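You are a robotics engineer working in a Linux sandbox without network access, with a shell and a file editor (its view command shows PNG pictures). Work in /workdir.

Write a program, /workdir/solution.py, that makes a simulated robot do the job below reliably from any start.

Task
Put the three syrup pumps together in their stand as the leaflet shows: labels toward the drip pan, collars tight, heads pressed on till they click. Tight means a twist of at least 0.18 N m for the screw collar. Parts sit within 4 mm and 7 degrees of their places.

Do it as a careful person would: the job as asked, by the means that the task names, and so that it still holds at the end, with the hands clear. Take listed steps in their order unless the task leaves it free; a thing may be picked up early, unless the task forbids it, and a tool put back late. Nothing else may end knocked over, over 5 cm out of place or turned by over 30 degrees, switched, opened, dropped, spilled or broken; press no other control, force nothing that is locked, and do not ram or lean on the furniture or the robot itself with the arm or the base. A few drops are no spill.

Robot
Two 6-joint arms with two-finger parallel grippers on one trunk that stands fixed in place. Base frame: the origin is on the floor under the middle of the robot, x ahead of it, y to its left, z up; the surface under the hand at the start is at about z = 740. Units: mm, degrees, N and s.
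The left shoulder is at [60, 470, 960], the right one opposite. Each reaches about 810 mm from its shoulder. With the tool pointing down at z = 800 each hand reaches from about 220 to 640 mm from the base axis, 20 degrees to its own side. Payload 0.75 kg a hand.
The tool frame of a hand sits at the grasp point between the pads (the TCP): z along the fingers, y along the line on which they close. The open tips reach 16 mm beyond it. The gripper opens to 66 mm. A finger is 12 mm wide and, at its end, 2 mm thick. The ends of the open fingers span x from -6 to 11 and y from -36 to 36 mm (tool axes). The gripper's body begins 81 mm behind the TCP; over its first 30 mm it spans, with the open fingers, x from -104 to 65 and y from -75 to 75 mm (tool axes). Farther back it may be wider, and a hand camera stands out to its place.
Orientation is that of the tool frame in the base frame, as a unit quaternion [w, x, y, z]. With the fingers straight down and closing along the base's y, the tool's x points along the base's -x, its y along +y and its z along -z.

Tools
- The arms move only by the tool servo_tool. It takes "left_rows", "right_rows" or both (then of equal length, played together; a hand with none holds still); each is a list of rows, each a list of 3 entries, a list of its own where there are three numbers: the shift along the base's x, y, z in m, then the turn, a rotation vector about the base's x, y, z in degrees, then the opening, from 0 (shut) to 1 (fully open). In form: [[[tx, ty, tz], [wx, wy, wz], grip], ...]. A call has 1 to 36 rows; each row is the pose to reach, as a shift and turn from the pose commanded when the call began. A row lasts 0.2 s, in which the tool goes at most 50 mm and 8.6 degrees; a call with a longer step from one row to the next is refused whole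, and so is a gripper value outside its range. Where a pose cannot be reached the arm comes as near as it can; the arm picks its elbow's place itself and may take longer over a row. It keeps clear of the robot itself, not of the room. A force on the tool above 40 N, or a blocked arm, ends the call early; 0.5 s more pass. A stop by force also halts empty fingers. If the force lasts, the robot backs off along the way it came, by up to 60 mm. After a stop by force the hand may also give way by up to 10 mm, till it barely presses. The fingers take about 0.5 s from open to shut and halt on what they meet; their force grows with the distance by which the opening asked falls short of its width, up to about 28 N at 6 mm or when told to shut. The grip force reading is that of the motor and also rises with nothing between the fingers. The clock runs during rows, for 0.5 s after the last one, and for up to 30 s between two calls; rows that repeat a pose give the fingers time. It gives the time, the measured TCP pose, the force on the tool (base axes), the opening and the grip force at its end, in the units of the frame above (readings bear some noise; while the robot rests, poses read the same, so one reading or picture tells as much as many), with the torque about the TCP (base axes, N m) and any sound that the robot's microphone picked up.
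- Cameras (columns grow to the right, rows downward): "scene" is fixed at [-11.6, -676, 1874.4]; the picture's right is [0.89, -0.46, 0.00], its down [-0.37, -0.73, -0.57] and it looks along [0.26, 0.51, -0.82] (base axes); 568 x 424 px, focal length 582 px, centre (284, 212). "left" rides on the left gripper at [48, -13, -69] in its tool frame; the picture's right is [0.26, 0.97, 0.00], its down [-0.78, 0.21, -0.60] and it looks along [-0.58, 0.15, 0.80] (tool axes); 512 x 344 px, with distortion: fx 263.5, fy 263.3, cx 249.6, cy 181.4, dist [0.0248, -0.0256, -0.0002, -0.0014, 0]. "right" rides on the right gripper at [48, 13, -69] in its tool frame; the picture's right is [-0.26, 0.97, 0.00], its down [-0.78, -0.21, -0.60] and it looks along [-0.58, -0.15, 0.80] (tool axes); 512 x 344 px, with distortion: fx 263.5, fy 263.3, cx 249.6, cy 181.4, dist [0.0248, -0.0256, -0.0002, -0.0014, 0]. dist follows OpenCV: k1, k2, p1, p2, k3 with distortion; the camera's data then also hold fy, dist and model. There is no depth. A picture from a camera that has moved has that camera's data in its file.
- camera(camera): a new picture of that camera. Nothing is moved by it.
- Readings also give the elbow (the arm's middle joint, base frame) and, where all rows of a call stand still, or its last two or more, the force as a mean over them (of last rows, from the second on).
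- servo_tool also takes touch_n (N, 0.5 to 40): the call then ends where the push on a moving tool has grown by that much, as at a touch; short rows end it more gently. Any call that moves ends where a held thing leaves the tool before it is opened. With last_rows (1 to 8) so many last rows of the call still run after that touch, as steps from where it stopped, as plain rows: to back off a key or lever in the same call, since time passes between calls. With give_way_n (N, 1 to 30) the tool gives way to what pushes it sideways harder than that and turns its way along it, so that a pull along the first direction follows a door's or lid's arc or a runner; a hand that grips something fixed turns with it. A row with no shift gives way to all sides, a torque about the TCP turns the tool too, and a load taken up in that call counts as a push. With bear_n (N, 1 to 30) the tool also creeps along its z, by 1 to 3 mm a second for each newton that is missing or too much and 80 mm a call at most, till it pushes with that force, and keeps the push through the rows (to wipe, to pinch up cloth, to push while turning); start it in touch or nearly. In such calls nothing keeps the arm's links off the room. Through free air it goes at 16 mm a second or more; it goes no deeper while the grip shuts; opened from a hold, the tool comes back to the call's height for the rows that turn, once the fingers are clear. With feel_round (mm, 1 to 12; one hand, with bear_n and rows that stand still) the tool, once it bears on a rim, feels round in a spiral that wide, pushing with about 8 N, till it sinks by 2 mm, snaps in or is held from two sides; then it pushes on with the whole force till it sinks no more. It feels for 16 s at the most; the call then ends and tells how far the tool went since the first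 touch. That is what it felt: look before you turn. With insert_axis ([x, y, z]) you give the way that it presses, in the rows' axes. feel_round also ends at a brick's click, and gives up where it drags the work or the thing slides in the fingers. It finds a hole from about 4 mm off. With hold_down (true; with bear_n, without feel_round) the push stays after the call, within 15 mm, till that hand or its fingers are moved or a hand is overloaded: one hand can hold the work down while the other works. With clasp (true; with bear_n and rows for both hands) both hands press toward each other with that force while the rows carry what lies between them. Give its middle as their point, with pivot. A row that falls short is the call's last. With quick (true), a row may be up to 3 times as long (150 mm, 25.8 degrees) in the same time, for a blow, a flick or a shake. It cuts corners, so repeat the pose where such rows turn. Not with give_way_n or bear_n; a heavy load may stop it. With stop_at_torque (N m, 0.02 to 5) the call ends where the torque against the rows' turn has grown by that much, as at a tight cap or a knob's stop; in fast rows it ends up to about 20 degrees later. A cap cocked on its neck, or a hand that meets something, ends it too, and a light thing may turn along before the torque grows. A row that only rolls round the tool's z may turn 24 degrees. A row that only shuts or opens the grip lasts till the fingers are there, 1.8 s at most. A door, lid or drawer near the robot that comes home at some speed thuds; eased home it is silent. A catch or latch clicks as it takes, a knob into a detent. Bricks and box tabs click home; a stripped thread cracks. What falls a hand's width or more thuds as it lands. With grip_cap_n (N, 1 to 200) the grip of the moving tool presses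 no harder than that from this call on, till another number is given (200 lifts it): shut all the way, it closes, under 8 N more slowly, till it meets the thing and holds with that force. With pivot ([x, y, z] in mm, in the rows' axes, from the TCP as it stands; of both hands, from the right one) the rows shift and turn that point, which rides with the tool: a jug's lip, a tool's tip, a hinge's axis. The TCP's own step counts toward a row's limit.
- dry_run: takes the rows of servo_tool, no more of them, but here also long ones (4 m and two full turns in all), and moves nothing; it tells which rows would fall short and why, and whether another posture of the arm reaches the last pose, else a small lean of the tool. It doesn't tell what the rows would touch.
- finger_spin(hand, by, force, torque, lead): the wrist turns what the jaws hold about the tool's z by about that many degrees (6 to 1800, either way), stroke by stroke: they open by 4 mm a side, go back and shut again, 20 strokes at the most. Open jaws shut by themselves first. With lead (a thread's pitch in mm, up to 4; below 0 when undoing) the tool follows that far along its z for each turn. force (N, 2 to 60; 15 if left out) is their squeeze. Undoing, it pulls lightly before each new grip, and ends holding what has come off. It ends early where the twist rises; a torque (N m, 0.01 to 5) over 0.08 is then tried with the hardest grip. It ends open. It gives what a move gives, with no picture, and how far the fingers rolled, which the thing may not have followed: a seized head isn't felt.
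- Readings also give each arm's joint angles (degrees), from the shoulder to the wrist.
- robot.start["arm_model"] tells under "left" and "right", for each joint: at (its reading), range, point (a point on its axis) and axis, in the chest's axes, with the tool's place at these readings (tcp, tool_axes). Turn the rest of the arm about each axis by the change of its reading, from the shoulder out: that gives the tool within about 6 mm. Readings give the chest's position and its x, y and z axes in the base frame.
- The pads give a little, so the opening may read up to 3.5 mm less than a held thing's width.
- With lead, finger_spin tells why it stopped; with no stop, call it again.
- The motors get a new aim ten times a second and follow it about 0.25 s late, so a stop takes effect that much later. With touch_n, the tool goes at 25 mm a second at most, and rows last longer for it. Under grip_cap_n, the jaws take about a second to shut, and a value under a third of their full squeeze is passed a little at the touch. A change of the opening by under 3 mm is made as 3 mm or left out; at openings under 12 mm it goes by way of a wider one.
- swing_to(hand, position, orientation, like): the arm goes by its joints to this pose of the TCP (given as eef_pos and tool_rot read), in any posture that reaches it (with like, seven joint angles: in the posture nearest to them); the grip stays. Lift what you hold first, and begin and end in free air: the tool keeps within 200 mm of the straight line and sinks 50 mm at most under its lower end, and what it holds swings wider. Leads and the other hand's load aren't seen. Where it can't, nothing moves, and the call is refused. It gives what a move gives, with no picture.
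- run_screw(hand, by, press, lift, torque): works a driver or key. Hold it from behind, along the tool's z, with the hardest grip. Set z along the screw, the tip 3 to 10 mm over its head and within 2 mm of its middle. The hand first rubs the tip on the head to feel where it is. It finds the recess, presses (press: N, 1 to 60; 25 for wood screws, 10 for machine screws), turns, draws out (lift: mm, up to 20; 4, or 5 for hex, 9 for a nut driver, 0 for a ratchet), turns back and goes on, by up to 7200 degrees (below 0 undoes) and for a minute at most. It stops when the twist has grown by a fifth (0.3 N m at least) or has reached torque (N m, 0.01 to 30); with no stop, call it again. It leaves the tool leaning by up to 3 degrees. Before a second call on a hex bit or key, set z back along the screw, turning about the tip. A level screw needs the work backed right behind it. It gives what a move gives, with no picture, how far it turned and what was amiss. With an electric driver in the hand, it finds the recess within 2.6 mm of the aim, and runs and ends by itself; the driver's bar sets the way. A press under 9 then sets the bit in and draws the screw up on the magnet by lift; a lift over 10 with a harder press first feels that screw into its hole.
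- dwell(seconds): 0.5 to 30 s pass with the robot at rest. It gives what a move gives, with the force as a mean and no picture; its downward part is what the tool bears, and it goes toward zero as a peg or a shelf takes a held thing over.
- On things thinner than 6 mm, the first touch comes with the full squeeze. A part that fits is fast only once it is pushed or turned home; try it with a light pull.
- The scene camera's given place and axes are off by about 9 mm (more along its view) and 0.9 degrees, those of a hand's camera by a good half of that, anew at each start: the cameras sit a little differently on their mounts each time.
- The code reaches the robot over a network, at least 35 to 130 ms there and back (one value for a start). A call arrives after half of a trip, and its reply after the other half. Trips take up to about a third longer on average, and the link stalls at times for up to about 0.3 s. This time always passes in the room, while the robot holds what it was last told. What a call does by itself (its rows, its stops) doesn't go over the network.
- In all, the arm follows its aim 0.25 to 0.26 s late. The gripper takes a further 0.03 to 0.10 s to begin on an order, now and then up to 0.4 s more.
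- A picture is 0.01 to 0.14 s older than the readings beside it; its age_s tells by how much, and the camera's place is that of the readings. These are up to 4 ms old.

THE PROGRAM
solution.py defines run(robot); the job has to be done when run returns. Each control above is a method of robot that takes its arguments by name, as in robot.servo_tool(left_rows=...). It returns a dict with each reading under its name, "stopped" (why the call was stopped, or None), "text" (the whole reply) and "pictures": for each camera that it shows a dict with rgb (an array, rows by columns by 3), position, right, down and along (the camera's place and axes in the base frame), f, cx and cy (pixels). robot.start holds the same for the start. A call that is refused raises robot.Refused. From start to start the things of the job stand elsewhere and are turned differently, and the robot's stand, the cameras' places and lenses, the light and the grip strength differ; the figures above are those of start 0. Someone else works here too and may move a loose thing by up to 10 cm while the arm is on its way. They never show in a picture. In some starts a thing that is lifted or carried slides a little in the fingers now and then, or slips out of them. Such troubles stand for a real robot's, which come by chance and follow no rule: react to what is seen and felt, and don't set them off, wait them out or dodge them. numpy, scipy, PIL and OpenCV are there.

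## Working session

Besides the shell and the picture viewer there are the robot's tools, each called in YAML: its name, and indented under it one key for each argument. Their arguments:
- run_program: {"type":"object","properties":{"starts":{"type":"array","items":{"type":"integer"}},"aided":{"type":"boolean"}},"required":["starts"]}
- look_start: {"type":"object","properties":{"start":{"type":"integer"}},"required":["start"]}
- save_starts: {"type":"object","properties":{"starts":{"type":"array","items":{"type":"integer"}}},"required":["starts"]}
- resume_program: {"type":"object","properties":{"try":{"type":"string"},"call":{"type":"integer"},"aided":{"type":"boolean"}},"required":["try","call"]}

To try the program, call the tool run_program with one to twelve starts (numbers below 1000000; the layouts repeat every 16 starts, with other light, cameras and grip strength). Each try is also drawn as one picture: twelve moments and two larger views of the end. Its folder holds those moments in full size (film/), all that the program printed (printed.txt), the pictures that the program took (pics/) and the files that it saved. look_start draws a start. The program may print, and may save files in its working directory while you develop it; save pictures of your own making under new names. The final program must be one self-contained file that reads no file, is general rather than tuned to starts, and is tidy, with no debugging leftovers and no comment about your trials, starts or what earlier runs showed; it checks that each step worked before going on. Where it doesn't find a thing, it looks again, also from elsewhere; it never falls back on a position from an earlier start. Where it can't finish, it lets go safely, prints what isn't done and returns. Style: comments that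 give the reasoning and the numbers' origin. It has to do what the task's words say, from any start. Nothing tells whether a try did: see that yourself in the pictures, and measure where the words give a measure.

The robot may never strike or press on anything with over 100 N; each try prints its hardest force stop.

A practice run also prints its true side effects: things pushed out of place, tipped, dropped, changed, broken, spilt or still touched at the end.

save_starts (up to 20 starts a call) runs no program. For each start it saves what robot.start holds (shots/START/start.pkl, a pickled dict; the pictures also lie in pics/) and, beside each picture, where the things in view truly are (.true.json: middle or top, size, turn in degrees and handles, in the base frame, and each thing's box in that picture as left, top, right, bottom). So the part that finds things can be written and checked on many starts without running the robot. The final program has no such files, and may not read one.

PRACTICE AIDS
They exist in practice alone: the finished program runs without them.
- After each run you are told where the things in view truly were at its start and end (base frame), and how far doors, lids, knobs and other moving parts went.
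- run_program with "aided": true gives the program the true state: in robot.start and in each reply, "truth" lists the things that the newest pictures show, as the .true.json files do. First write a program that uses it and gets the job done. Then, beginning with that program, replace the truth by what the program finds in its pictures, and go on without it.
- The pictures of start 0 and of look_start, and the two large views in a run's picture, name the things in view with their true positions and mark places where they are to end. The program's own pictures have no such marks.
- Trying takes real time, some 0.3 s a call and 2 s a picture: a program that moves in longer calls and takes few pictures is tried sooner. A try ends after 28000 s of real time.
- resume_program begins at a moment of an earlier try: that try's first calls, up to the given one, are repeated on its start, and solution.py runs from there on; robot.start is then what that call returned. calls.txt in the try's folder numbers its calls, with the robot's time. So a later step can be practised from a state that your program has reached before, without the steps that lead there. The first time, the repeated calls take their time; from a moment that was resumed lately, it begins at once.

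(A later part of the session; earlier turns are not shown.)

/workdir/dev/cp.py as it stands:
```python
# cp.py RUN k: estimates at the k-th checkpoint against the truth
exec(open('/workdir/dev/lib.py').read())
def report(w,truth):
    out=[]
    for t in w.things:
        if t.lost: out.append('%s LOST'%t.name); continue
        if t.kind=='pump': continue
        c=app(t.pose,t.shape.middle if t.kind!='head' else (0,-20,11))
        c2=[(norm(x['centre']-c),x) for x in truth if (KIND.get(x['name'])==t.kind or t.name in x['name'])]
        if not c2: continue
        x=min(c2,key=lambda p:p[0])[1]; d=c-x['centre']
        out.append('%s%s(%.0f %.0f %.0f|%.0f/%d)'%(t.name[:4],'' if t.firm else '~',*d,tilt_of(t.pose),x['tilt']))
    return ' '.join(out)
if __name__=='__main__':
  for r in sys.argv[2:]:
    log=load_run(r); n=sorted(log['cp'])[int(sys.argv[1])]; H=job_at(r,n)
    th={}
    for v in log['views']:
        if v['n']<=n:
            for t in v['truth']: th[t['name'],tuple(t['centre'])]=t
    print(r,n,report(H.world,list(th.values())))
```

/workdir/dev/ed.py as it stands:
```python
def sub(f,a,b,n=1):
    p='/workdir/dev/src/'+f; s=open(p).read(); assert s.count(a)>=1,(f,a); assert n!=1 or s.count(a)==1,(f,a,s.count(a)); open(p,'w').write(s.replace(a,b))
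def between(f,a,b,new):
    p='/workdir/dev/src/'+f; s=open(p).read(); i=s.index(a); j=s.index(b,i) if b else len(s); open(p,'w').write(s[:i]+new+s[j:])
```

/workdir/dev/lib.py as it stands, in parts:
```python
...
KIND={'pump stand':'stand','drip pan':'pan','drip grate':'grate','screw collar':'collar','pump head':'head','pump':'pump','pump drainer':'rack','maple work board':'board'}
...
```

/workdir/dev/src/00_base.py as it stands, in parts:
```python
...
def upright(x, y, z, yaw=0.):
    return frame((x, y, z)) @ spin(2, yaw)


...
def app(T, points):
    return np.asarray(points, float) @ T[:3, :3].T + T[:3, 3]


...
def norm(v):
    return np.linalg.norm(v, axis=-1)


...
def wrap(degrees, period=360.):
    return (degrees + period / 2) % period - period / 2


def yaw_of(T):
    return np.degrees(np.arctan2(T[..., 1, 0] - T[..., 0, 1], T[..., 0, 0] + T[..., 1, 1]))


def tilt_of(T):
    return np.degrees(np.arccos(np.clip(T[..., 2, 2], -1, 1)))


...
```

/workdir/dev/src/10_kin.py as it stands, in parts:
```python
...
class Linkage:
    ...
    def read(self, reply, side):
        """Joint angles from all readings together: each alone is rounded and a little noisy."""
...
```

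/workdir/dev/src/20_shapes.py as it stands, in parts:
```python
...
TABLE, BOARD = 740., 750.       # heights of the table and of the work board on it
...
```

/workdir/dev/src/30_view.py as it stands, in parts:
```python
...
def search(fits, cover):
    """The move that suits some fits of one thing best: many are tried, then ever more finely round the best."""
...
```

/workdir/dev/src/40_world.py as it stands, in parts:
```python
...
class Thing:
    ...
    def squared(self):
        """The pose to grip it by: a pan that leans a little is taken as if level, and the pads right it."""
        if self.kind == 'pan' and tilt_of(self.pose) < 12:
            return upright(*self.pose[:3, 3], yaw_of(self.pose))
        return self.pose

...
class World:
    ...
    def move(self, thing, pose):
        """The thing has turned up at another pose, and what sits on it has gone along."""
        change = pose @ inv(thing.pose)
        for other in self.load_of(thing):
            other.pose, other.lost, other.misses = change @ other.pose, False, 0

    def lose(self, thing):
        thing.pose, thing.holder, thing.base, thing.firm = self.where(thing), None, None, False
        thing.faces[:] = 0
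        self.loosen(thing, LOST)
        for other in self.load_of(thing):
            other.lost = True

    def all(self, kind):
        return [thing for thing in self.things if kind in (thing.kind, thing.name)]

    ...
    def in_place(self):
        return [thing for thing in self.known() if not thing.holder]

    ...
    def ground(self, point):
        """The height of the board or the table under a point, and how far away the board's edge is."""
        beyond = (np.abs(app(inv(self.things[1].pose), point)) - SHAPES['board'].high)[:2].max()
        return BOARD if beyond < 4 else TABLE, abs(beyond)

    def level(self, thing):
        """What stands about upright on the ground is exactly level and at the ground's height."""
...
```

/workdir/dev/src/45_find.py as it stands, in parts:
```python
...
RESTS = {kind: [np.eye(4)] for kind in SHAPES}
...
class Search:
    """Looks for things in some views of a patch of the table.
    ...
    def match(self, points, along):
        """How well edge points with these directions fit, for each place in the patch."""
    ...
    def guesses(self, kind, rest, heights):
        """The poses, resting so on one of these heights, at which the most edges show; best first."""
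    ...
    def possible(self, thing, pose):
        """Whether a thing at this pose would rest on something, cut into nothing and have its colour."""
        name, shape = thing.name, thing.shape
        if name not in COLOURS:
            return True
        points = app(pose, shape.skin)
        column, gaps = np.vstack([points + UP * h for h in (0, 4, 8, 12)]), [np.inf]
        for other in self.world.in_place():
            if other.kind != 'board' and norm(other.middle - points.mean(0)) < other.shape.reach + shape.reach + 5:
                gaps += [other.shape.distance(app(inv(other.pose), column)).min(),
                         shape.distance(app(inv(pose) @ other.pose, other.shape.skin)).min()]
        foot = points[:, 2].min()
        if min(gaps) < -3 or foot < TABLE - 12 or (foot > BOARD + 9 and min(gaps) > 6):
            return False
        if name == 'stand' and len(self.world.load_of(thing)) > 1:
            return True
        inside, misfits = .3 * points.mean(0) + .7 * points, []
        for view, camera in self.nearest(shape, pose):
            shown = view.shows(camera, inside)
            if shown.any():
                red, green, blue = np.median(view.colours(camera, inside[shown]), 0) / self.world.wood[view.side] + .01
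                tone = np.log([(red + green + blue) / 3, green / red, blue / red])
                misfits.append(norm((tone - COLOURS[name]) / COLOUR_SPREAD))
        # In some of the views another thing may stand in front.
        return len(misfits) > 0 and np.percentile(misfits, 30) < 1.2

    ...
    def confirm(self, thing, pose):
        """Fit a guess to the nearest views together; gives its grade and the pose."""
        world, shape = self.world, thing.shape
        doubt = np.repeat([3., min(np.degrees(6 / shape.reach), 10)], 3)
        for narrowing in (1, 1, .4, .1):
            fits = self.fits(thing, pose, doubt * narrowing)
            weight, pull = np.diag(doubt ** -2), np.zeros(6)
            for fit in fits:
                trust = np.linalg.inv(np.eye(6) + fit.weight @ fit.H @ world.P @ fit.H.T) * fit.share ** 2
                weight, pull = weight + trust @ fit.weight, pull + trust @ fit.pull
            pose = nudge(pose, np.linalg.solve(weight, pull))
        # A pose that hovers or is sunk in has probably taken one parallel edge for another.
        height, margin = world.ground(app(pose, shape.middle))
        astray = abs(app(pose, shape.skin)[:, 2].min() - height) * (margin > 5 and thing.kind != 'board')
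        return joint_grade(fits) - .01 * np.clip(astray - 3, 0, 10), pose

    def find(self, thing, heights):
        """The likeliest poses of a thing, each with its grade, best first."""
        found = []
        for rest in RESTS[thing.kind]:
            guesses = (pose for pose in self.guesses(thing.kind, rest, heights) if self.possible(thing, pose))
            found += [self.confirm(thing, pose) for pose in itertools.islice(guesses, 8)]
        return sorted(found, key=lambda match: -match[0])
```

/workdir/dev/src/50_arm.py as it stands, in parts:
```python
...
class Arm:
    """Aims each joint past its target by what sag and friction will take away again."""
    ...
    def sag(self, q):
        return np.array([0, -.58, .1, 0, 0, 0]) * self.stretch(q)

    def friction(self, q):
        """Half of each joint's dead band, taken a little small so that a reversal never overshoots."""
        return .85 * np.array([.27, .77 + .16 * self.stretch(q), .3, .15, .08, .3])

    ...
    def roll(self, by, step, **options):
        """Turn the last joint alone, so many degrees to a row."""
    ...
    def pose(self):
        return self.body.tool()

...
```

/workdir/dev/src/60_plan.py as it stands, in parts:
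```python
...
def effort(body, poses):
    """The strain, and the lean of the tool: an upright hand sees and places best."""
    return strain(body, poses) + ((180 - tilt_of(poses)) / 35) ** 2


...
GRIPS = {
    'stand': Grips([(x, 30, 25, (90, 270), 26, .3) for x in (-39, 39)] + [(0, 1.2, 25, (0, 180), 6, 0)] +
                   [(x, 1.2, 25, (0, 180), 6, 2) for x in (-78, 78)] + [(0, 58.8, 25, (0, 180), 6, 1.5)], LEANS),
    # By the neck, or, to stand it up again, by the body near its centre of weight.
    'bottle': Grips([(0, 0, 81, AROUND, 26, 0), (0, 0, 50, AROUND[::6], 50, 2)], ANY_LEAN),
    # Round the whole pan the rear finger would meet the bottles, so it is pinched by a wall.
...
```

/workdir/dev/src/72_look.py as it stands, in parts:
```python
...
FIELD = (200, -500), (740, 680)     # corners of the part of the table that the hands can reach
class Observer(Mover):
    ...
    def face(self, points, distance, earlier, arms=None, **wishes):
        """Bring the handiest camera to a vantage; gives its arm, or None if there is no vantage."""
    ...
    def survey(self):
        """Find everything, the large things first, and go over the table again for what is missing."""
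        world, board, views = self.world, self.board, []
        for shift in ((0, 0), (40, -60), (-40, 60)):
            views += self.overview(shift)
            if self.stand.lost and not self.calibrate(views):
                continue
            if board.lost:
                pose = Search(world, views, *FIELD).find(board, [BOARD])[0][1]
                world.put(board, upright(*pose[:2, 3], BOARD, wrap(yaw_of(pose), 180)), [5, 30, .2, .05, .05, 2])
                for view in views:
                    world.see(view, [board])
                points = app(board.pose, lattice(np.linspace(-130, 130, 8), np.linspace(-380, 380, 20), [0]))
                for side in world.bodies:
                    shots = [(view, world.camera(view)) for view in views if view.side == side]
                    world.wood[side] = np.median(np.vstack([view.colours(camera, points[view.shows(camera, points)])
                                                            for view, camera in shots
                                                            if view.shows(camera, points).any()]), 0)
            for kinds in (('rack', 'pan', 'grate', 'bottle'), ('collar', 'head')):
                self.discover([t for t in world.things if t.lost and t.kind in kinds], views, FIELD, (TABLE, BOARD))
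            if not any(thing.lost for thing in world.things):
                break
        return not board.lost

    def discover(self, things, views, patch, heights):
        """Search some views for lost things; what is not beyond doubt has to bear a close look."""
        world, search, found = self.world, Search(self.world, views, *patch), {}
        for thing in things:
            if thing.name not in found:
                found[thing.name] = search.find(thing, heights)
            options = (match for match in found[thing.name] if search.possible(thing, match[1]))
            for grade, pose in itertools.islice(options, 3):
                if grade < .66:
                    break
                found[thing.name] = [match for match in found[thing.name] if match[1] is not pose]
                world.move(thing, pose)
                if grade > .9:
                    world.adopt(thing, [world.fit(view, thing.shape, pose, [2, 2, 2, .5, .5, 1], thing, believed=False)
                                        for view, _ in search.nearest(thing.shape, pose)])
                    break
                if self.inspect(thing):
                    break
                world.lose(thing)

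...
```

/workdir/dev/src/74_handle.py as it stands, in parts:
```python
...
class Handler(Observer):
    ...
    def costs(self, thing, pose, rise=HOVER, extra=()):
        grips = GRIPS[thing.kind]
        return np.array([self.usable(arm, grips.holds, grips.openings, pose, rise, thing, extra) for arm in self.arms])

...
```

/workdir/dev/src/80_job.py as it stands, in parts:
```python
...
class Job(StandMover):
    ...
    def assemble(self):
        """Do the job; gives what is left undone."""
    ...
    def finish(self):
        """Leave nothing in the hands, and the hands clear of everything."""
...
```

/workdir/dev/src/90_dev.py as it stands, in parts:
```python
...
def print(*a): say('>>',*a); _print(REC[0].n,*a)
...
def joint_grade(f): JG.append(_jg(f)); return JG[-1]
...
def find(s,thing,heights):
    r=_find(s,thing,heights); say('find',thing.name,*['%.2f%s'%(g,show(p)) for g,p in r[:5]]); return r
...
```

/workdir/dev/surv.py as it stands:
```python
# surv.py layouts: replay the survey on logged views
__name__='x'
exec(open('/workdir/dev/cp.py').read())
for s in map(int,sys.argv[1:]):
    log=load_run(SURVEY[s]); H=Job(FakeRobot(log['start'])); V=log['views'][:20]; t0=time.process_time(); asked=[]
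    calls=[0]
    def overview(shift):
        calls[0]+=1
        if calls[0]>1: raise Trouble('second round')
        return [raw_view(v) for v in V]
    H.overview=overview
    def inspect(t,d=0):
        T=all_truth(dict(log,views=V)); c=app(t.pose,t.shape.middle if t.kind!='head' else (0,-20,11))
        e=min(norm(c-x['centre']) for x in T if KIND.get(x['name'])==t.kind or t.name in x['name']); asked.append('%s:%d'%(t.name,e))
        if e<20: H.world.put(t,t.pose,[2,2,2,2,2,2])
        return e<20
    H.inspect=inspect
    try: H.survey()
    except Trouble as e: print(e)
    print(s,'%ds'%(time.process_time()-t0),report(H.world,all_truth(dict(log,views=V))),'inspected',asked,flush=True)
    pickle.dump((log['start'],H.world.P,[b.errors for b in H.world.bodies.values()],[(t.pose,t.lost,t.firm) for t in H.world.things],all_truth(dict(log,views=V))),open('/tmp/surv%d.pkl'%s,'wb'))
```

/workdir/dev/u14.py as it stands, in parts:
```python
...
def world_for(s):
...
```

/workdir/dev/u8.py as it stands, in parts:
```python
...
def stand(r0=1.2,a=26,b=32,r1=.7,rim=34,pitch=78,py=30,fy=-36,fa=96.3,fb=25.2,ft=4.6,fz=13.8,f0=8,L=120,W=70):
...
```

```bash
cd /workdir/dev; python - <<'E'
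exec(open('ed.py').read())
sub('src/72_look.py',"pose = Search(world, views, *FIELD).find(board, [BOARD])[0][1]","pose = Search(world, views, *FIELD).guesses('board', np.eye(4), [BOARD])[0]")
sub('src/72_look.py',"[5, 30, .2, .05, .05, 2]","[4, 6, .2, .05, .05, 1]")
E
cat ed.py; grep -n "guesses('board" src/72_look.py
cat > u15.py <<'E'
__name__='x'
exec(open('/workdir/dev/u14.py').read())
for s in map(int,sys.argv[1:]):
    H,views,truth=world_for(s); w=H.world
    b=next(x for x in truth if 'board' in x['name']); H.board.pose=upright(*b['centre'][:2],750,wrap(b['yaw']+90,180))
    C=[x for x in truth if 'collar' in x['name']]
    print(s,[(x['centre'],x.get('tilt')) for x in C])
    for t in w.all('collar'): print('  est',t.pose[:3,3],tilt_of(t.pose),t.firm); w.lose(t)
    S=Search(w,views,*FIELD)
    for r,rest in enumerate(RESTS['collar']):
        gs=(p for p in S.guesses('collar',rest,(TABLE,BOARD)) if S.possible(t,p))
        for p in itertools.islice(gs,8):
            g,q=S.confirm(t,p); c=app(q,t.shape.middle); e=min((c-x['centre'] for x in C),key=norm)
            if g>.7: print('   rest',r,'g %.2f'%g,'err',e,'tilt %.0f'%tilt_of(q),'guess z %.0f'%app(p,t.shape.middle)[2],min((app(p,t.shape.middle)-x['centre'] for x in C),key=norm))
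E
(python u15.py 1 3 > /tmp/a.txt &  python u15.py 5 7 > /tmp/b.txt; wait); cat /tmp/a.txt /tmp/b.txt
```

```text
def sub(f,a,b,n=1):
    p='/workdir/dev/src/'+f; s=open(p).read(); assert s.count(a)>=1,(f,a); assert n!=1 or s.count(a)==1,(f,a,s.count(a)); open(p,'w').write(s.replace(a,b))
def between(f,a,b,new):
    p='/workdir/dev/src/'+f; s=open(p).read(); i=s.index(a); j=s.index(b,i) if b else len(s); open(p,'w').write(s[:i]+new+s[j:])
1 [([425.0, -170.0, 759.0], 0), ([425.0, -245.0, 759.0], 0), ([418.0, -340.0, 759.0], 0)]
  est [ 424.77 -167.53  749.95] 0.19048348325189143 True
  est [ 425.22 -242.65  749.93] 0.3364204680203572 True
  est [ 425.15 -166.67  733.82] 1.0311046589077526 False
   rest 0 g 1.08 err [-0.76  2.62 -5.11] tilt 2 guess z 759 [-1.  2.  0.]
   rest 0 g 1.08 err [ 0.07  2.6  -8.1 ] tilt 2 guess z 759 [1. 3. 0.]
   rest 0 g 1.06 err [-0.08  3.09 -8.38] tilt 2 guess z 749 [ -1.   7. -10.]
   rest 0 g 1.04 err [ 0.19  1.73 -4.89] tilt 2 guess z 759 [0. 2. 0.]
   rest 0 g 1.04 err [-0.44  1.08 -5.64] tilt 2 guess z 749 [ -2.   0. -10.]
   rest 0 g 1.07 err [-0.65  3.06 -7.32] tilt 2 guess z 749 [ -1.  10. -10.]
   rest 0 g 1.06 err [-0.6   2.98 -7.11] tilt 2 guess z 749 [  1.  -2. -10.]
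   rest 0 g 1.07 err [-0.07  2.36 -7.58] tilt 3 guess z 749 [  1.  -3. -10.]
   rest 1 g 0.74 err [235.43 281.64  16.  ] tilt 55 guess z 758 [233.76 277.94  -1.1 ]
3 [([445.0, -211.0, 759.0], 0), ([399.0, -270.0, 759.0], 0), ([370.0, -364.0, 759.0], 0)]
  est [ 397.52 -268.67  749.85] 0.14413782879601386 True
  est [ 402.84 -279.86  747.71] 8.188271401675447 False
  est [ 368.32 -362.29  749.98] 0.0526609070930467 True
   rest 0 g 1.04 err [-1.21  3.11 -9.66] tilt 2 guess z 759 [-1.  1.  0.]
   rest 0 g 1.05 err [-2.59  2.54 -6.89] tilt 0 guess z 759 [-1.  2.  0.]
   rest 0 g 1.02 err [-1.43  3.3  -9.77] tilt 2 guess z 749 [ -3.   7. -10.]
   rest 0 g 1.04 err [-2.76  1.38 -3.34] tilt 2 guess z 759 [-2.  2.  0.]
   rest 0 g 1.03 err [-1.38  3.13 -9.8 ] tilt 2 guess z 749 [ -1.  -5. -10.]
   rest 0 g 1.01 err [-4.29 -0.11 -4.76] tilt 3 guess z 749 [ -6.  -2. -10.]
   rest 0 g 1.06 err [-2.42  1.63 -6.32] tilt 2 guess z 749 [ -5.   4. -10.]
   rest 0 g 1.06 err [-3.33  0.7  -7.42] tilt 3 guess z 749 [ -3.  -6. -10.]
   rest 2 g 0.74 err [-1.81  1.26 13.18] tilt 152 guess z 759 [-4.  2.  0.]
5 [([475.0, -170.0, 759.0], 0), ([494.0, -270.0, 759.0], 0), ([519.0, -364.0, 759.0], 0)]
  est [ 504.09 -263.2   749.8 ] 0.04290060870688639 True
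  est [ 498.48 -249.8   749.99] 0.03726521026514455 True
  est [ 482.82 -163.73  749.92] 0.6392413463282919 True
   rest 0 g 1.05 err [12.32  6.23 -6.76] tilt 1 guess z 759 [10.  6.  0.]
   rest 0 g 0.96 err [ 8.18  8.4  -6.14] tilt 6 guess z 759 [9. 6. 0.]
   rest 0 g 0.83 err [13.99  4.58 -7.21] tilt 2 guess z 759 [13.  6.  0.]
   rest 0 g 1.01 err [ 9.3   9.31 -7.75] tilt 3 guess z 749 [  9.  12. -10.]
   rest 0 g 0.96 err [ 8.51  8.82 -6.71] tilt 5 guess z 749 [ 11.   2. -10.]
   rest 0 g 1.03 err [11.66  6.21 -7.02] tilt 1 guess z 749 [ 12.  10. -10.]
   rest 0 g 0.86 err [15.92  5.73 -9.96] tilt 3 guess z 749 [ 17.   4. -10.]
   rest 0 g 1.03 err [11.98  6.04 -7.44] tilt 1 guess z 749 [ 10.   0. -10.]
   rest 1 g 0.74 err [-65.98 242.59   8.25] tilt 87 guess z 758 [-71.99 236.36  -1.1 ]
   rest 1 g 0.76 err [-59.31 248.01   7.18] tilt 89 guess z 758 [-52.9  257.38  -1.1 ]
7 [([413.0, -185.0, 759.0], 0), ([379.0, -272.0, 759.0], 0), ([434.0, -350.0, 759.0], 0)]
  est [ 380.76 -273.46  749.78] 0.8407577769213429 True
  est [ 379.22 -271.27  743.88] 5.1495715726326585 False
  est [ 413.65 -186.16  749.65] 0.179696840911267 True
   rest 0 g 1.03 err [ 0.84 -1.12 -3.1 ] tilt 2 guess z 759 [ 1. -1.  0.]
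   rest 0 g 1.04 err [-0.25  0.27 -5.83] tilt 5 guess z 759 [ 1. -2.  0.]
   rest 0 g 0.97 err [ 0.02 -1.59 -6.68] tilt 9 guess z 759 [0. 0. 0.]
   rest 0 g 0.89 err [ -0.26  -3.11 -11.25] tilt 7 guess z 749 [  0.  -2. -10.]
   rest 0 g 1.03 err [-0.23 -1.04 -7.37] tilt 3 guess z 749 [  1.   5. -10.]
   rest 0 g 1.06 err [-1.72  1.22 -8.04] tilt 5 guess z 749 [ -3.   2. -10.]
   rest 0 g 1.01 err [ 0.4  -1.07 -5.75] tilt 1 guess z 749 [  1.  -7. -10.]
   rest 0 g 0.95 err [ 1.16 -0.73 -9.91] tilt 3 guess z 749 [  2.   8. -10.]
   rest 1 g 0.79 err [231.66 265.49   9.28] tilt 59 guess z 758 [243.76 258.94  -1.1 ]
   rest 1 g 0.78 err [-29.3  277.02   9.61] tilt 97 guess z 758 [-18.9  288.38  -1.1 ]
   rest 1 g 0.93 err [-2.84 -4.77 -5.77] tilt 18 guess z 758 [-0.16 -3.58 -1.1 ]Traceback (most recent call last):
  File "<stdin>", line 2, in <module>
  File "<string>", line 2, in sub
FileNotFoundError: [Errno 2] No such file or directory: '/workdir/dev/src/src/72_look.py'
```

```bash
cd /workdir/dev; python - <<'E'
exec(open('ed.py').read())
sub('72_look.py',"pose = Search(world, views, *FIELD).find(board, [BOARD])[0][1]","pose = Search(world, views, *FIELD).guesses('board', np.eye(4), [BOARD])[0]")
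sub('72_look.py',"[5, 30, .2, .05, .05, 2]","[4, 6, .2, .05, .05, 1]")
sub('45_find.py',"""        for other in self.world.in_place():
            if other.kind != 'board' and""","""        for other in self.world.in_place():
            if other.kind == thing.kind and norm(other.middle - app(pose, shape.middle)) < 24:
                return False    # that is the other one once more
            if other.kind != 'board' and""")
sub('45_find.py',"""            guesses = (pose for pose in self.guesses(thing.kind, rest, heights) if self.possible(thing, pose))
""","""            guesses = (pose for pose in self.guesses(thing.kind, rest, heights)
                       if self.hover(thing, pose) > -5 and self.possible(thing, pose))
""")
sub('45_find.py',"""        height, margin = world.ground(app(pose, shape.middle))
        astray = abs(app(pose, shape.skin)[:, 2].min() - height) * (margin > 5 and thing.kind != 'board')
        return joint_grade(fits) - .01 * np.clip(astray - 3, 0, 10), pose
""","""        return joint_grade(fits) - .01 * np.clip(abs(self.hover(thing, pose)) - 6, 0, 10), pose

    def hover(self, thing, pose):
        \"\"\"How high above the ground a thing at this pose would be; at the board's edge there is no telling.\"\"\"
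        height, margin = self.world.ground(app(pose, thing.shape.middle))
        return (app(pose, thing.shape.skin)[:, 2].min() - height) * (margin > 12)
""")
E
(python surv.py 1 3 4 14 > /tmp/a.txt 2>&1 &  python surv.py 5 7 2 15 > /tmp/b.txt 2>&1; wait); cat /tmp/a.txt /tmp/b.txt
```

```text
1 122s stan(-1 3 0|0/0) boar~(-1 3 -0|0/0) rack(1 3 0|0/0) pan~(-2 2 1|1/0) grat(-2 4 -1|0/0) hone(-2 3 1|0/0) must(-2 3 1|0/0) mola(-3 3 1|0/0) coll(0 3 -0|0/0) head(0 3 -0|0/0) coll(0 3 -0|0/0) head(0 3 0|0/0) coll~(-0 0 -6|9/0) head~(3 2 -5|174/1) inspected ['pan:2', 'head:6']
3 121s stan(-2 1 0|0/0) boar~(-2 1 -0|0/0) rack(-2 1 1|0/0) pan~(-2 2 -0|1/0) grat(-1 2 -0|0/0) hone(-2 2 1|0/0) must(-2 2 1|0/0) mola(-2 2 0|0/0) coll(-2 1 -0|1/0) head(-2 1 -1|0/0) coll(-1 1 -0|0/0) head~(-1 1 -3|2/0) coll(-2 1 -0|0/0) head~(-12 -3 -15|111/26) inspected ['pan:2', 'head:3', 'head:18']
4 123s stan(-2 1 0|0/0) boar~(-2 2 -0|0/0) rack(-0 1 1|0/0) pan~(-3 2 -2|1/0) grat(-2 2 -0|0/0) hone(-2 2 0|0/0) must(-2 1 1|0/0) mola~(-4 1 -4|1/0) coll(0 1 -0|0/0) head(-1 0 0|0/0) coll(0 1 -0|0/0) head(-0 0 -0|0/0) coll(-0 1 -0|0/0) head~(-1 -0 -1|1/0) inspected ['pan:3', 'molasses:5', 'head:1']
14 128s stan(2 1 0|0/0) boar~(2 1 -0|0/0) rack(2 -1 0|0/0) pan(3 -0 -1|0/0) grat(4 1 -1|0/0) hone(3 1 1|0/0) must(3 1 1|0/0) mola(3 1 1|0/0) coll(2 -0 -0|0/0) head~(0 0 -2|90/90) coll(2 1 -0|0/0) head(2 1 0|0/0) coll(2 0 -0|1/0) head(2 0 0|0/0) inspected []
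5 122s stan(5 8 0|0/0) boar~(5 7 -0|0/0) rack(10 8 1|0/0) pan~(1 8 -2|1/0) grat(2 9 -0|0/0) hone(1 6 0|0/0) must(2 6 0|0/0) mola(0 5 0|0/0) coll(10 7 -0|0/0) head(8 6 -0|0/0) coll(8 6 -0|0/0) head~(8 5 -3|1/0) coll~(12 5 -5|10/0) head~(6 8 -7|172/0) inspected ['pan:8', 'head:9', 'collar:103', 'collar:14', 'head:12']
7 124s stan(1 -0 0|0/0) boar~(0 0 -0|0/0) rack(1 -1 -0|0/0) pan(-0 -0 -0|0/0) grat(0 -1 -0|0/0) hone(-1 -0 1|0/0) must(-1 -1 1|0/0) mola(-0 -1 0|0/0) coll(1 -2 -0|1/0) head(0 -1 -0|0/0) coll(1 -1 -0|0/0) head(2 -2 0|0/0) coll~(-1 -4 -12|8/0) head~(2 -2 -3|0/0) inspected ['head:4']
2 129s stan(9 -3 0|0/0) boar~(9 -4 -0|0/0) rack(6 -6 0|0/0) pan(13 -4 -1|0/0) grat(13 -5 -1|0/0) hone(13 -2 1|0/0) must(11 -2 1|0/0) mola(14 -1 0|0/0) coll(4 -3 -1|2/0) head(7 -7 0|0/0) coll(6 -5 0|0/0) head(6 -4 2|0/0) coll~(8 -7 -7|10/0) head~(1 -3 -9|3/1) inspected ['head:9']
15 122s stan(3 1 0|0/0) boar~(3 1 -0|0/0) rack(2 1 0|0/0) pan~(3 0 2|1/0) grat(2 1 -0|0/0) hone(3 2 1|0/0) must(2 2 1|0/0) mola(3 2 0|0/0) coll(2 1 -0|1/0) head(2 1 -0|0/0) coll(2 1 -0|0/0) head(3 1 0|0/0) coll(2 1 0|0/0) head~(8 1 -7|15/0) inspected ['pan:3', 'head:10']
```

```bash
cd /workdir/dev; python - <<'E'
exec(open('ed.py').read())
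between('72_look.py',"        world, search, found = self.world","                world.move(thing, pose)","""        world, search = self.world, Search(self.world, views, *patch)
        for thing in things:
            options = (match for match in search.find(thing, heights) if search.possible(thing, match[1]))
            for grade, pose in itertools.islice(options, 3):
                if grade < .66:
                    break
""")
E
sed -n 118,140p src/72_look.py
(python surv.py 1 3 > /tmp/a.txt 2>&1 &  python surv.py 5 7 > /tmp/b.txt 2>&1; wait); cat /tmp/a.txt /tmp/b.txt
```

```text
                for view in views:
                    world.see(view, [board])
                points = app(board.pose, lattice(np.linspace(-130, 130, 8), np.linspace(-380, 380, 20), [0]))
                for side in world.bodies:
                    shots = [(view, world.camera(view)) for view in views if view.side == side]
                    world.wood[side] = np.median(np.vstack([view.colours(camera, points[view.shows(camera, points)])
                                                            for view, camera in shots
                                                            if view.shows(camera, points).any()]), 0)
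            for kinds in (('rack', 'pan', 'grate', 'bottle'), ('collar', 'head')):
                self.discover([t for t in world.things if t.lost and t.kind in kinds], views, FIELD, (TABLE, BOARD))
            if not any(thing.lost for thing in world.things):
                break
        return not board.lost

    def discover(self, things, views, patch, heights):
        """Search some views for lost things; what is not beyond doubt has to bear a close look."""
        world, search = self.world, Search(self.world, views, *patch)
        for thing in things:
            options = (match for match in search.find(thing, heights) if search.possible(thing, match[1]))
            for grade, pose in itertools.islice(options, 3):
                if grade < .66:
                    break
                world.move(thing, pose)
1 175s stan(-1 3 0|0/0) boar~(-1 3 -0|0/0) rack(1 3 0|0/0) pan~(-2 2 1|1/0) grat(-2 4 -1|0/0) hone(-2 3 1|0/0) must(-2 3 1|0/0) mola(-3 3 1|0/0) coll(0 3 -0|0/0) head(0 3 -0|0/0) coll(0 3 -0|0/0) head(0 3 0|0/0) coll(1 3 -0|0/0) head~(1 4 1|2/1) inspected ['pan:2', 'head:4']
second round
3 175s stan(-2 1 0|0/0) boar~(-2 1 -0|0/0) rack(-2 1 1|0/0) pan~(-2 2 -0|1/0) grat(-1 2 -0|0/0) hone(-2 2 1|0/0) must(-2 2 1|0/0) mola(-2 2 0|0/0) coll(-2 1 -0|1/0) head(-2 1 -1|0/0) coll(-1 1 -0|1/0) head~(-1 1 -3|2/0) coll(-2 1 -0|0/0) head LOST inspected ['pan:2', 'head:3', 'head:21', 'head:26', 'head:234']
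5 184s stan(5 8 0|0/0) boar~(5 7 -0|0/0) rack(10 8 1|0/0) pan~(1 8 -2|1/0) grat(2 9 -0|0/0) hone(1 6 0|0/0) must(2 6 0|0/0) mola(0 5 0|0/0) coll(10 7 -0|0/0) head(8 6 -0|0/0) coll(8 6 -0|0/0) head~(9 4 -3|1/0) coll~(13 5 -5|11/0) head~(8 6 -1|2/0) inspected ['pan:8', 'head:10', 'collar:14', 'head:10']
7 185s stan(1 -0 0|0/0) boar~(0 0 -0|0/0) rack(1 -1 -0|0/0) pan(-0 -1 -0|0/0) grat(-0 -1 -0|0/0) hone(-1 -0 1|0/0) must(-1 -1 1|0/0) mola(-0 -1 0|0/0) coll(1 -2 -0|1/0) head(0 -1 -0|0/0) coll(1 -1 -0|0/0) head(2 -2 0|0/0) coll(0 -1 -0|1/0) head~(3 -2 -3|2/0) inspected ['head:5']
```

```bash
cd /workdir/dev; cat > blind.py <<'E'
# blind kinematic dry run from the saved surveys
__name__='x'
exec(open('/workdir/dev/u14.py').read())
import traceback
def show(x):
    if isinstance(x,Thing): return '%s%d'%(x.name[:5],(x.slot.start-42)//6)
    if isinstance(x,Arm): return x.side[0]
    return ''
T=[0]; EV=[]
def send(s,aims,**k):
    assert len(aims)<=36
    T[0]+=.2*len(aims)+.65
    a=aims[-1]; s.aim=a; q=a-s.bias-s.sag(a); s.body.q=a-s.bias-s.sag(q)-s.friction(q)*s.way
    s.width=s.opening if s.opening>0 else W[0]; s.reply=dict(stopped=None,text='heard'); 
Arm.send=send; W=[0]; TW=[0]
def twist(s): TW[0]+=1; return 0 if TW[0]%12 else .5
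Arm.twist=twist
def stroke(s,arm,f): arm.roll(300,3); TW[0]+=1; return TW[0]%3==0
Job.stroke=stroke
_take=Job.take
def take(s,arm,thing,grip):
    W[0]=GRIPS[thing.kind].widths[grip]; EV.append('%s:%s t%d'%(show(arm),show(thing),180-tilt_of(thing.pose@GRIPS[thing.kind].holds[grip]))); _take(s,arm,thing,grip)
Job.take=take
_tight=Job.tighten
def tighten(s,c,b): W[0]=36; return _tight(s,c,b)
Job.tighten=tighten
Job.look=lambda s,a,t: True
Job.watch_load=lambda s,a: None
def inspect(s,t,d=150):
    points = app(t.pose, t.shape.skin[::len(t.shape.skin) // 30 + 1]); e=[]
    for _ in range(2):
        if not s.face(points[points[:, 2] >= np.median(points[:, 2]) - 1], d+t.shape.reach/2, e): EV.append('NOVANTAGE '+show(t))
    s.world.level(t); return True
Job.inspect=inspect
Job.find_label=lambda s,b: None
Job.survey=lambda s: True
def seek(s,t): EV.append('SEEK '+show(t))
Job.seek=seek
_pd=Job.put_down
def pd(s,a,p): EV.append('(down)'); _pd(s,a,p)
Job.put_down=pd
for s in map(int,sys.argv[1:]):
    H,views,truth=world_for(s); w=H.world; T[0]=0; EV.clear(); t0=time.process_time()
    b=next(x for x in truth if 'board' in x['name']); H.board.pose=upright(*b['centre'][:2],750,wrap(b['yaw']+90,180))
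    try: u=H.assemble(); H.finish()
    except Exception: u=traceback.format_exc()[-900:]
    print(s,'t=%d cpu=%d'%(T[0],time.process_time()-t0),u,' '.join(EV),flush=True)
E
(timeout 550 python blind.py 0 1 2 3 4 5 6 7 > /tmp/a.txt 2>&1 &  timeout 550 python blind.py 8 9 10 11 13 14 15 > /tmp/b.txt 2>&1; wait); cat /tmp/a.txt /tmp/b.txt
```

```text
0 t=996 cpu=32 [] l:stand0 t0 l:honey5 t0 l:musta6 t0 l:molas7 t0 l:pan3 t0 l:grate4 t1 r:pump14 t20 r:pump11 t20 r:pump8 t28 r:colla15 t9 r:colla9 t19 r:colla12 t1 (down) l:colla12 t10 l:head16 t9 r:head13 t34 r:head10 t19 (down) l:head10 t10
trying again: the head is out of reach
trying again: the head is out of reach
trying again: the head is out of reach
trying again: the head is out of reach
trying again: the head is out of reach
trying again: the head is out of reach
trying again: the head is out of reach
trying again: the head is out of reach
trying again: the head is out of reach
trying again: the head is out of reach
trying again: the head is out of reach
trying again: the head is out of reach
1 t=1356 cpu=40 ['molasses head'] l:stand0 t9 l:molas7 t0 l:musta6 t0 l:honey5 t10 l:pan3 t0 l:grate4 t0 r:pump14 t28 r:pump11 t20 r:pump8 t10 r:colla9 t28 r:colla12 t19 r:colla15 t9 r:head13 t28 r:head10 t10 (down) l:head10 t9
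trying again: the collar is out of reach
trying again: the stand is not where it was
trying again: the stand is not where it was
trying again: the stand is not where it was
trying again: the stand is not where it was
trying again: the collar is out of reach
trying again: the collar is out of reach
trying again: the stand is not where it was
trying again: the stand is not where it was
trying again: the collar is out of reach
trying again: the stand is not where it was
trying again: the stand is not where it was
trying again: the stand is not where it was
trying again: the stand is not where it was
trying again: the collar is out of reach
trying again: the collar is out of reach
trying again: the stand is not where it was
trying again: the stand is not where it was
trying again: the collar is out of reach
trying again: the stand is not where it was
trying again: the stand is not where it was
trying again: the stand is not where it was
trying again: the stand is not where it was
trying again: the collar is out of reach
trying again: the collar is out of reach
trying again: the stand is not where it was
trying again: the stand is not where it was
2 t=2290 cpu=104 ['molasses collar', 'mustard collar', 'honey collar', 'molasses head', 'mustard head', 'honey head'] l:stand0 t0 l:honey5 t20 l:musta6 t0 l:molas7 t0 l:pan3 t9 l:grate4 t10 r:pump14 t36 r:pump11 t20 r:pump8 t10 r:colla12 t27 (down) r:colla9 t27 (down) r:colla12 t27 (down) r:colla12 t27 (down) r:colla9 t27 (down) r:colla12 t27 (down) r:colla12 t27 (down) r:colla9 t27 (down) r:colla12 t27 (down)
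trying again: the head is nowhere to be seen
trying again: the head is nowhere to be seen
trying again: the head is nowhere to be seen
trying again: the head is nowhere to be seen
trying again: the head is nowhere to be seen
trying again: the head is nowhere to be seen
trying again: the head is nowhere to be seen
trying again: the head is nowhere to be seen
trying again: the head is nowhere to be seen
trying again: the head is nowhere to be seen
trying again: the head is nowhere to be seen
trying again: the head is nowhere to be seen
3 t=1012 cpu=29 ['molasses head'] r:stand0 t9 l:molas7 t27 l:musta6 t10 l:honey5 t10 l:pan3 t0 l:grate4 t0 r:pump14 t20 r:pump11 t10 r:pump8 t0 r:colla9 t20 r:colla12 t0 r:colla15 t0 SEEK head16 r:head10 t20 (down) SEEK head16 r:head10 t20 SEEK head16 r:head13 t2 SEEK head16 SEEK head16 SEEK head16 SEEK head16 SEEK head16 SEEK head16 SEEK head16 SEEK head16 SEEK head16 SEEK head16 SEEK head16 SEEK head16
4 t=1030 cpu=23 [] l:stand0 t10 l:stand0 t0 l:honey5 t20 l:musta6 t0 l:molas7 t1 l:pan3 t9 l:grate4 t10 (down) l:grate4 t10 r:pump14 t36 r:pump11 t28 r:pump8 t20 r:colla15 t35 r:colla12 t19 r:colla9 t10 r:head10 t46 r:head16 t27 r:head13 t10
trying again: the collar is out of reach
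trying again: the collar is out of reach
trying again: the collar is out of reach
trying again: the collar is out of reach
trying again: the collar is out of reach
trying again: the collar is out of reach
trying again: the collar is out of reach
trying again: the collar is out of reach
trying again: the collar is out of reach
trying again: the collar is out of reach
trying again: the collar is out of reach
trying again: the collar is out of reach
trying again: the collar is out of reach
trying again: the collar is out of reach
trying again: the collar is out of reach
trying again: the collar is out of reach
trying again: the collar is out of reach
trying again: the collar is out of reach
trying again: the collar is out of reach
trying again: the collar is out of reach
trying again: the collar is out of reach
trying again: the collar is out of reach
trying again: the collar is out of reach
trying again: the collar is out of reach
trying again: the collar is out of reach
trying again: the collar is out of reach
trying again: the collar is out of reach
trying again: the collar is out of reach
trying again: the collar is out of reach
trying again: the collar is out of reach
trying again: the collar is out of reach
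trying again: the collar is out of reach
trying again: the collar is out of reach
trying again: the collar is out of reach
trying again: the collar is out of reach
trying again: the collar is out of reach
5 t=1632 cpu=129 ['honey collar', 'molasses head', 'mustard head', 'honey head'] l:stand0 t20 l:stand0 t0 l:honey5 t19 l:musta6 t0 l:molas7 t0 l:pan3 t10 l:grate4 t9 r:pump14 t28 r:pump11 t20 r:pump8 t10 r:colla12 t27 r:colla9 t9
6 t=980 cpu=22 [] l:stand0 t0 l:molas7 t10 l:musta6 t0 l:honey5 t0 l:pan3 t0 l:grate4 t0 r:pump14 t35 r:pump11 t20 r:pump8 t10 r:colla15 t36 r:colla12 t20 r:colla9 t0 r:head16 t19 (down) l:head16 t19 r:head10 t12 r:head13 t0
7 t=931 cpu=21 [] l:stand0 t19 l:honey5 t19 l:musta6 t10 l:molas7 t0 l:pan3 t9 l:grate4 t9 r:pump14 t20 r:pump11 t10 r:pump8 t0 r:colla12 t20 r:colla9 t0 r:colla15 t0 r:head10 t27 r:head13 t0 r:head16 t11
trying again: the pan is out of reach
trying again: the pan is out of reach
trying again: the pan is out of reach
trying again: the pan is out of reach
trying again: the pan is out of reach
trying again: the pan is out of reach
trying again: the pan is out of reach
trying again: the pan is out of reach
trying again: the pan is out of reach
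trying again: the pan is out of reach
trying again: the pan is out of reach
trying again: the pan is out of reach
8 t=425 cpu=34 ['pan', 'grate', 'molasses pump', 'mustard pump', 'honey pump', 'molasses collar', 'mustard collar', 'honey collar', 'molasses head', 'mustard head', 'honey head'] l:stand0 t0 l:honey5 t10 l:musta6 t0 l:molas7 t0
9 t=942 cpu=23 [] r:stand0 t20 l:honey5 t19 l:musta6 t0 l:molas7 t0 l:pan3 t9 l:grate4 t9 r:pump14 t28 r:pump11 t19 r:pump8 t9 r:colla15 t27 r:colla9 t10 r:colla12 t0 r:head16 t29 r:head10 t20 r:head13 t6
trying again: the honey is nowhere to be seen
trying again: the honey is nowhere to be seen
trying again: the honey is nowhere to be seen
trying again: the honey is nowhere to be seen
trying again: the honey is nowhere to be seen
trying again: the honey is nowhere to be seen
trying again: the honey is nowhere to be seen
trying again: the honey is nowhere to be seen
trying again: the honey is nowhere to be seen
trying again: the honey is nowhere to be seen
trying again: the honey is nowhere to be seen
trying again: the honey is nowhere to be seen
10 t=169 cpu=4 ['honey bottle', 'mustard bottle', 'molasses bottle', 'pan', 'grate', 'molasses pump', 'mustard pump', 'honey pump', 'molasses collar', 'mustard collar', 'honey collar', 'molasses head', 'mustard head', 'honey head'] l:stand0 t20 SEEK honey5 SEEK honey5 SEEK honey5 SEEK honey5 SEEK honey5 SEEK honey5 SEEK honey5 SEEK honey5 SEEK honey5 SEEK honey5 SEEK honey5 SEEK honey5
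trying again: the pump is nowhere to be seen
trying again: the pump is nowhere to be seen
trying again: the pump is nowhere to be seen
trying again: the pump is nowhere to be seen
trying again: the pump is nowhere to be seen
trying again: the pump is nowhere to be seen
trying again: the pump is nowhere to be seen
trying again: the pump is nowhere to be seen
trying again: the pump is nowhere to be seen
trying again: the pump is nowhere to be seen
trying again: the pump is nowhere to be seen
trying again: the pump is nowhere to be seen
11 t=437 cpu=18 ['molasses pump', 'mustard pump', 'honey pump', 'molasses collar', 'mustard collar', 'honey collar', 'molasses head', 'mustard head', 'honey head'] l:stand0 t19 l:stand0 t0 l:honey5 t19 l:musta6 t9 l:molas7 t0 l:pan3 t9 l:grate4 t19 SEEK rack2 SEEK pump8 SEEK pump11 SEEK pump14 SEEK rack2 SEEK pump8 SEEK pump11 SEEK pump14 SEEK rack2 SEEK pump8 SEEK pump11 SEEK pump14 SEEK rack2 SEEK pump8 SEEK pump11 SEEK pump14 SEEK rack2 SEEK pump8 SEEK pump11 SEEK pump14 SEEK rack2 SEEK pump8 SEEK pump11 SEEK pump14 SEEK rack2 SEEK pump8 SEEK pump11 SEEK pump14 SEEK rack2 SEEK pump8 SEEK pump11 SEEK pump14 SEEK rack2 SEEK pump8 SEEK pump11 SEEK pump14 SEEK rack2 SEEK pump8 SEEK pump11 SEEK pump14 SEEK rack2 SEEK pump8 SEEK pump11 SEEK pump14 SEEK rack2 SEEK pump8 SEEK pump11 SEEK pump14
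trying again: the head is out of reach
trying again: the stand is not where it was
trying again: the stand is not where it was
trying again: the stand is not where it was
trying again: the stand is not where it was
trying again: the stand is not where it was
trying again: the stand is not where it was
trying again: the stand is not where it was
13 t=1368 cpu=38 ['molasses head'] l:stand0 t0 l:molas7 t0 l:musta6 t0 l:honey5 t0 l:pan3 t0 l:grate4 t0 l:pump14 t44 r:pump11 t36 r:pump8 t27 l:colla9 t19 l:colla15 t20 r:colla12 t19 l:head10 t35 l:head16 t10 l:head13 t36 (down) l:head13 t0 (down) l:head13 t0 (down) l:head13 t0 (down) l:head13 t0 (down)
14 t=841 cpu=19 ir/dev/src/80_job.py", line 115, in fit
    return self.persist(step, candidates, 12)
           ~~~~~~~~~~~~^^^^^^^^^^^^^^^^^^^^^^
  File "/workdir/dev/src/80_job.py", line 20, in persist
    if step():
       ~~~~^^
  File "/workdir/dev/src/80_job.py", line 109, in step
    self.bring(thing, base, seats, failures.count(thing))
    ~~~~~~~~~~^^^^^^^^^^^^^^^^^^^^^^^^^^^^^^^^^^^^^^^^^^^
  File "/workdir/dev/src/80_job.py", line 128, in bring
    cost, arm, grip, target = self.plan(thing, goals, rise)
                              ~~~~~~~~~^^^^^^^^^^^^^^^^^^^^
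  File "/workdir/dev/src/74_handle.py", line 79, in plan
    stops = self.free_poses(thing, rests + [lying] * (45 < tilt_of(lying) < 135 or thing.kind == 'pump'))
                                           ~~~~~~~~^~~~~~~~~~~~~~~~~~~~~~~~~~~~~~~~~~~~~~~~~~~~~~~~~~~~~
TypeError: can't multiply sequence by non-int of type 'numpy.bool'
 l:stand0 t0 l:honey5 t19 l:musta6 t10 l:molas7 t0 l:pan3 t0 l:grate4 t9 r:pump14 t20 r:pump11 t20 r:pump8 t10 r:colla15 t19 r:colla12 t9 r:colla9 t9 r:head13 t19 r:head16 t9
trying again: the head is out of reach
trying again: the head is out of reach
trying again: the head is out of reach
trying again: the head is out of reach
trying again: the head is out of reach
trying again: the head is out of reach
trying again: the head is out of reach
trying again: the head is out of reach
trying again: the head is out of reach
trying again: the head is out of reach
trying again: the head is out of reach
trying again: the head is out of reach
15 t=1322 cpu=33 ['honey head'] l:stand0 t0 l:honey5 t0 l:musta6 t0 l:molas7 t0 l:pan3 t9 l:grate4 t0 r:pump14 t28 r:pump11 t20 r:pump8 t10 r:colla15 t27 r:colla12 t20 r:colla9 t9 r:head13 t28 r:head10 t19
```

```bash
cd /workdir/dev; python - <<'E'
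exec(open('ed.py').read())
sub('74_handle.py',"[lying] * (45 < tilt_of(lying) < 135 or thing.kind == 'pump'))","[lying] * int(45 < tilt_of(lying) < 135 or thing.kind == 'pump'))")
E
grep -n "\] \* (" src/[0-8]*.py; grep -n "\* (thing.kind" src/[0-8]*.py
cat > u16.py <<'E'
__name__='x'
exec(open('/workdir/dev/u14.py').read())
for s,kind in ((1,'head'),(8,'pan'),(13,'head'),(15,'head'),(5,'collar'),(2,'collar'),(3,'head')):
    H,views,truth=world_for(s); w=H.world
    b=next(x for x in truth if 'board' in x['name']); H.board.pose=upright(*b['centre'][:2],750,wrap(b['yaw']+90,180))
    print(s,'board',b['centre'],b['yaw'],'stand',H.stand.pose[:3,3],yaw_of(H.stand.pose),[(x['centre'],x['yaw'],x.get('tilt')) for x in truth if KIND.get(x['name'])==kind])
    for t in w.all(kind):
        if t.lost: continue
        c=H.costs(t,t.squared)+GRIPS[kind].costs
        free=np.array([effort(a.body,t.squared@GRIPS[kind].holds) for a in H.arms])
        print('  ',t.pose[:3,3],'yaw %.0f tilt %.0f'%(yaw_of(t.pose),tilt_of(t.pose)),'cost',c.min(1),'n',np.isfinite(c).sum(1),'no obstacles',free.min(1),[norm((t.middle-a.links.shoulder)[:2]).round() for a in H.arms])
E
python u16.py
```

```text
src/70_move.py:62:        ticks = clock[-1] * (1 - np.cos(np.linspace(0, np.pi, int(clock[-1]) + 4)[1:])) / 2
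src/72_look.py:154:            around = centre + spin(2, np.arange(0, 360, 60) + turn)[:, :2, 0] * (70 + 2 * turn)
src/80_job.py:164:            there = there @ upright(*move[:2, 3] * (thing.kind == 'grate'), 0, yaw_of(move))
src/40_world.py:229:        for fit in fits * (thing.kind == 'bottle'):
src/74_handle.py:200:        corners = lattice([-1, 1], [-1, 1], [0]) * thing.shape.high * (thing.kind in ('bottle', 'grate'))
src/80_job.py:164:            there = there @ upright(*move[:2, 3] * (thing.kind == 'grate'), 0, yaw_of(move))
1 board [430.0, 20.0, 745.0] -90.0 stand [460.89  76.96 750.1 ] -178.49219710306457 [([507.0, -87.0, 761.0], -131.0, 0), ([414.0, -77.0, 761.0], 124.0, 0), ([505.0, -383.0, 752.0], -119.0, 1)]
   [522.22 -96.62 749.96] yaw -130 tilt 0 cost [ inf 1.17] n [ 0 24] no obstacles [ inf 0.27] [np.float64(712.0), np.float64(591.0)]
   [397.79 -85.66 750.  ] yaw 125 tilt 0 cost [ inf 0.36] n [ 0 78] no obstacles [0.79 0.  ] [np.float64(649.0), np.float64(531.0)]
   [ 523.4  -388.1   741.91] yaw -119 tilt 2 cost [inf inf] n [0 0] no obstacles [inf  0.] [np.float64(959.0), np.float64(455.0)]
8 board [430.0, 20.0, 745.0] -90.0 stand [410.89  14.66 749.9 ] -20.266815532902708 [([430.0, 290.0, 760.0], -90.0, 0)]
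   [430.06 290.14 749.75] yaw 90 tilt 0 cost [0.45  inf] n [44  0] no obstacles [0.09  inf] [np.float64(412.0), np.float64(846.0)]
13 board [480.0, 170.0, 745.0] -90.0 stand [475.39 235.29 750.06] 176.6642953518882 [([364.0, -17.0, 761.0], 175.0, 0), ([586.0, 72.0, 761.0], -179.0, 0), ([527.0, -260.0, 751.0], -62.0, 0)]
   [587.42  51.42 749.8 ] yaw -179 tilt 0 cost [2.3 inf] n [5 0] no obstacles [1.49  inf] [np.float64(661.0), np.float64(756.0)]
   [586.45  52.   744.13] yaw 169 tilt 4 cost [inf inf] n [0 0] no obstacles [1.32  inf] [np.float64(664.0), np.float64(758.0)]
   [362.75 -37.71 750.38] yaw 176 tilt 0 cost [0.71 0.33] n [53 87] no obstacles [0.22 0.  ] [np.float64(575.0), np.float64(545.0)]
15 board [417.0, 79.0, 745.0] -90.0 stand [386.94  34.89 750.15] 6.17721711306018 [([317.0, -123.0, 761.0], 96.0, 0), ([318.0, -186.0, 761.0], -90.0, 0), ([622.0, -277.0, 751.0], 14.0, 0)]
   [ 340.08 -185.2   749.96] yaw -90 tilt 0 cost [ inf 0.37] n [  0 109] no obstacles [inf  0.] [np.float64(705.0), np.float64(386.0)]
   [ 299.91 -124.5   750.3 ] yaw 96 tilt 0 cost [1.88 0.34] n [ 10 131] no obstacles [0.73 0.01] [np.float64(647.0), np.float64(434.0)]
   [ 626.19 -255.45  734.31] yaw 18 tilt 15 cost [inf inf] n [0 0] no obstacles [ inf 0.27] [np.float64(938.0), np.float64(602.0)]
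5 board [480.0, 20.0, 745.0] -90.0 stand [517.48  28.89 750.07] -42.76909133504913 [([475.0, -170.0, 759.0], -90.0, 0), ([494.0, -270.0, 759.0], 2.0, 0), ([519.0, -364.0, 759.0], 78.0, 0)]
   [ 504.02 -263.1   749.82] yaw 101 tilt 0 cost [ inf 1.05] n [ 0 60] no obstacles [inf  0.] [np.float64(857.0), np.float64(490.0)]
   [ 482.73 -163.57  749.94] yaw 171 tilt 0 cost [ inf 0.77] n [  0 129] no obstacles [inf  0.] [np.float64(762.0), np.float64(522.0)]
   [ 531.64 -360.52  745.6 ] yaw 51 tilt 11 cost [inf inf] n [0 0] no obstacles [ inf 0.05] [np.float64(954.0), np.float64(485.0)]
2 board [480.0, 120.0, 745.0] -90.0 stand [461.09  99.51 750.21] 15.370779422444128 [([496.0, -150.0, 759.0], -160.0, 0), ([433.0, -142.0, 759.0], -55.0, 0), ([426.0, -207.0, 759.0], -33.0, 0)]
   [ 430.26 -209.99  749.  ] yaw 142 tilt 2 cost [ inf 1.26] n [  0 169] no obstacles [inf  0.] [np.float64(774.0), np.float64(453.0)]
   [ 501.68 -154.57  750.21] yaw 92 tilt 0 cost [ inf 0.94] n [ 0 55] no obstacles [ inf 0.01] [np.float64(765.0), np.float64(543.0)]
   [ 440.92 -147.04  742.72] yaw 4 tilt 10 cost [inf inf] n [0 0] no obstacles [ inf 0.03] [np.float64(727.0), np.float64(498.0)]
3 board [424.0, 14.0, 745.0] -90.0 stand [453.28  26.65 749.98] 173.77034865359195 [([499.0, -95.0, 761.0], -71.0, 0), ([415.0, -138.0, 761.0], -23.0, 0), ([304.0, -383.0, 764.0], -172.0, 26)]
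   [515.89 -87.88 749.42] yaw -71 tilt 0 cost [ inf 1.01] n [ 0 32] no obstacles [ inf 0.32] [np.float64(714.0), np.float64(576.0)]
   [ 421.42 -118.14  747.48] yaw -23 tilt 2 cost [ inf 1.12] n [ 0 57] no obstacles [3. 0.] [np.float64(702.0), np.float64(486.0)]
```

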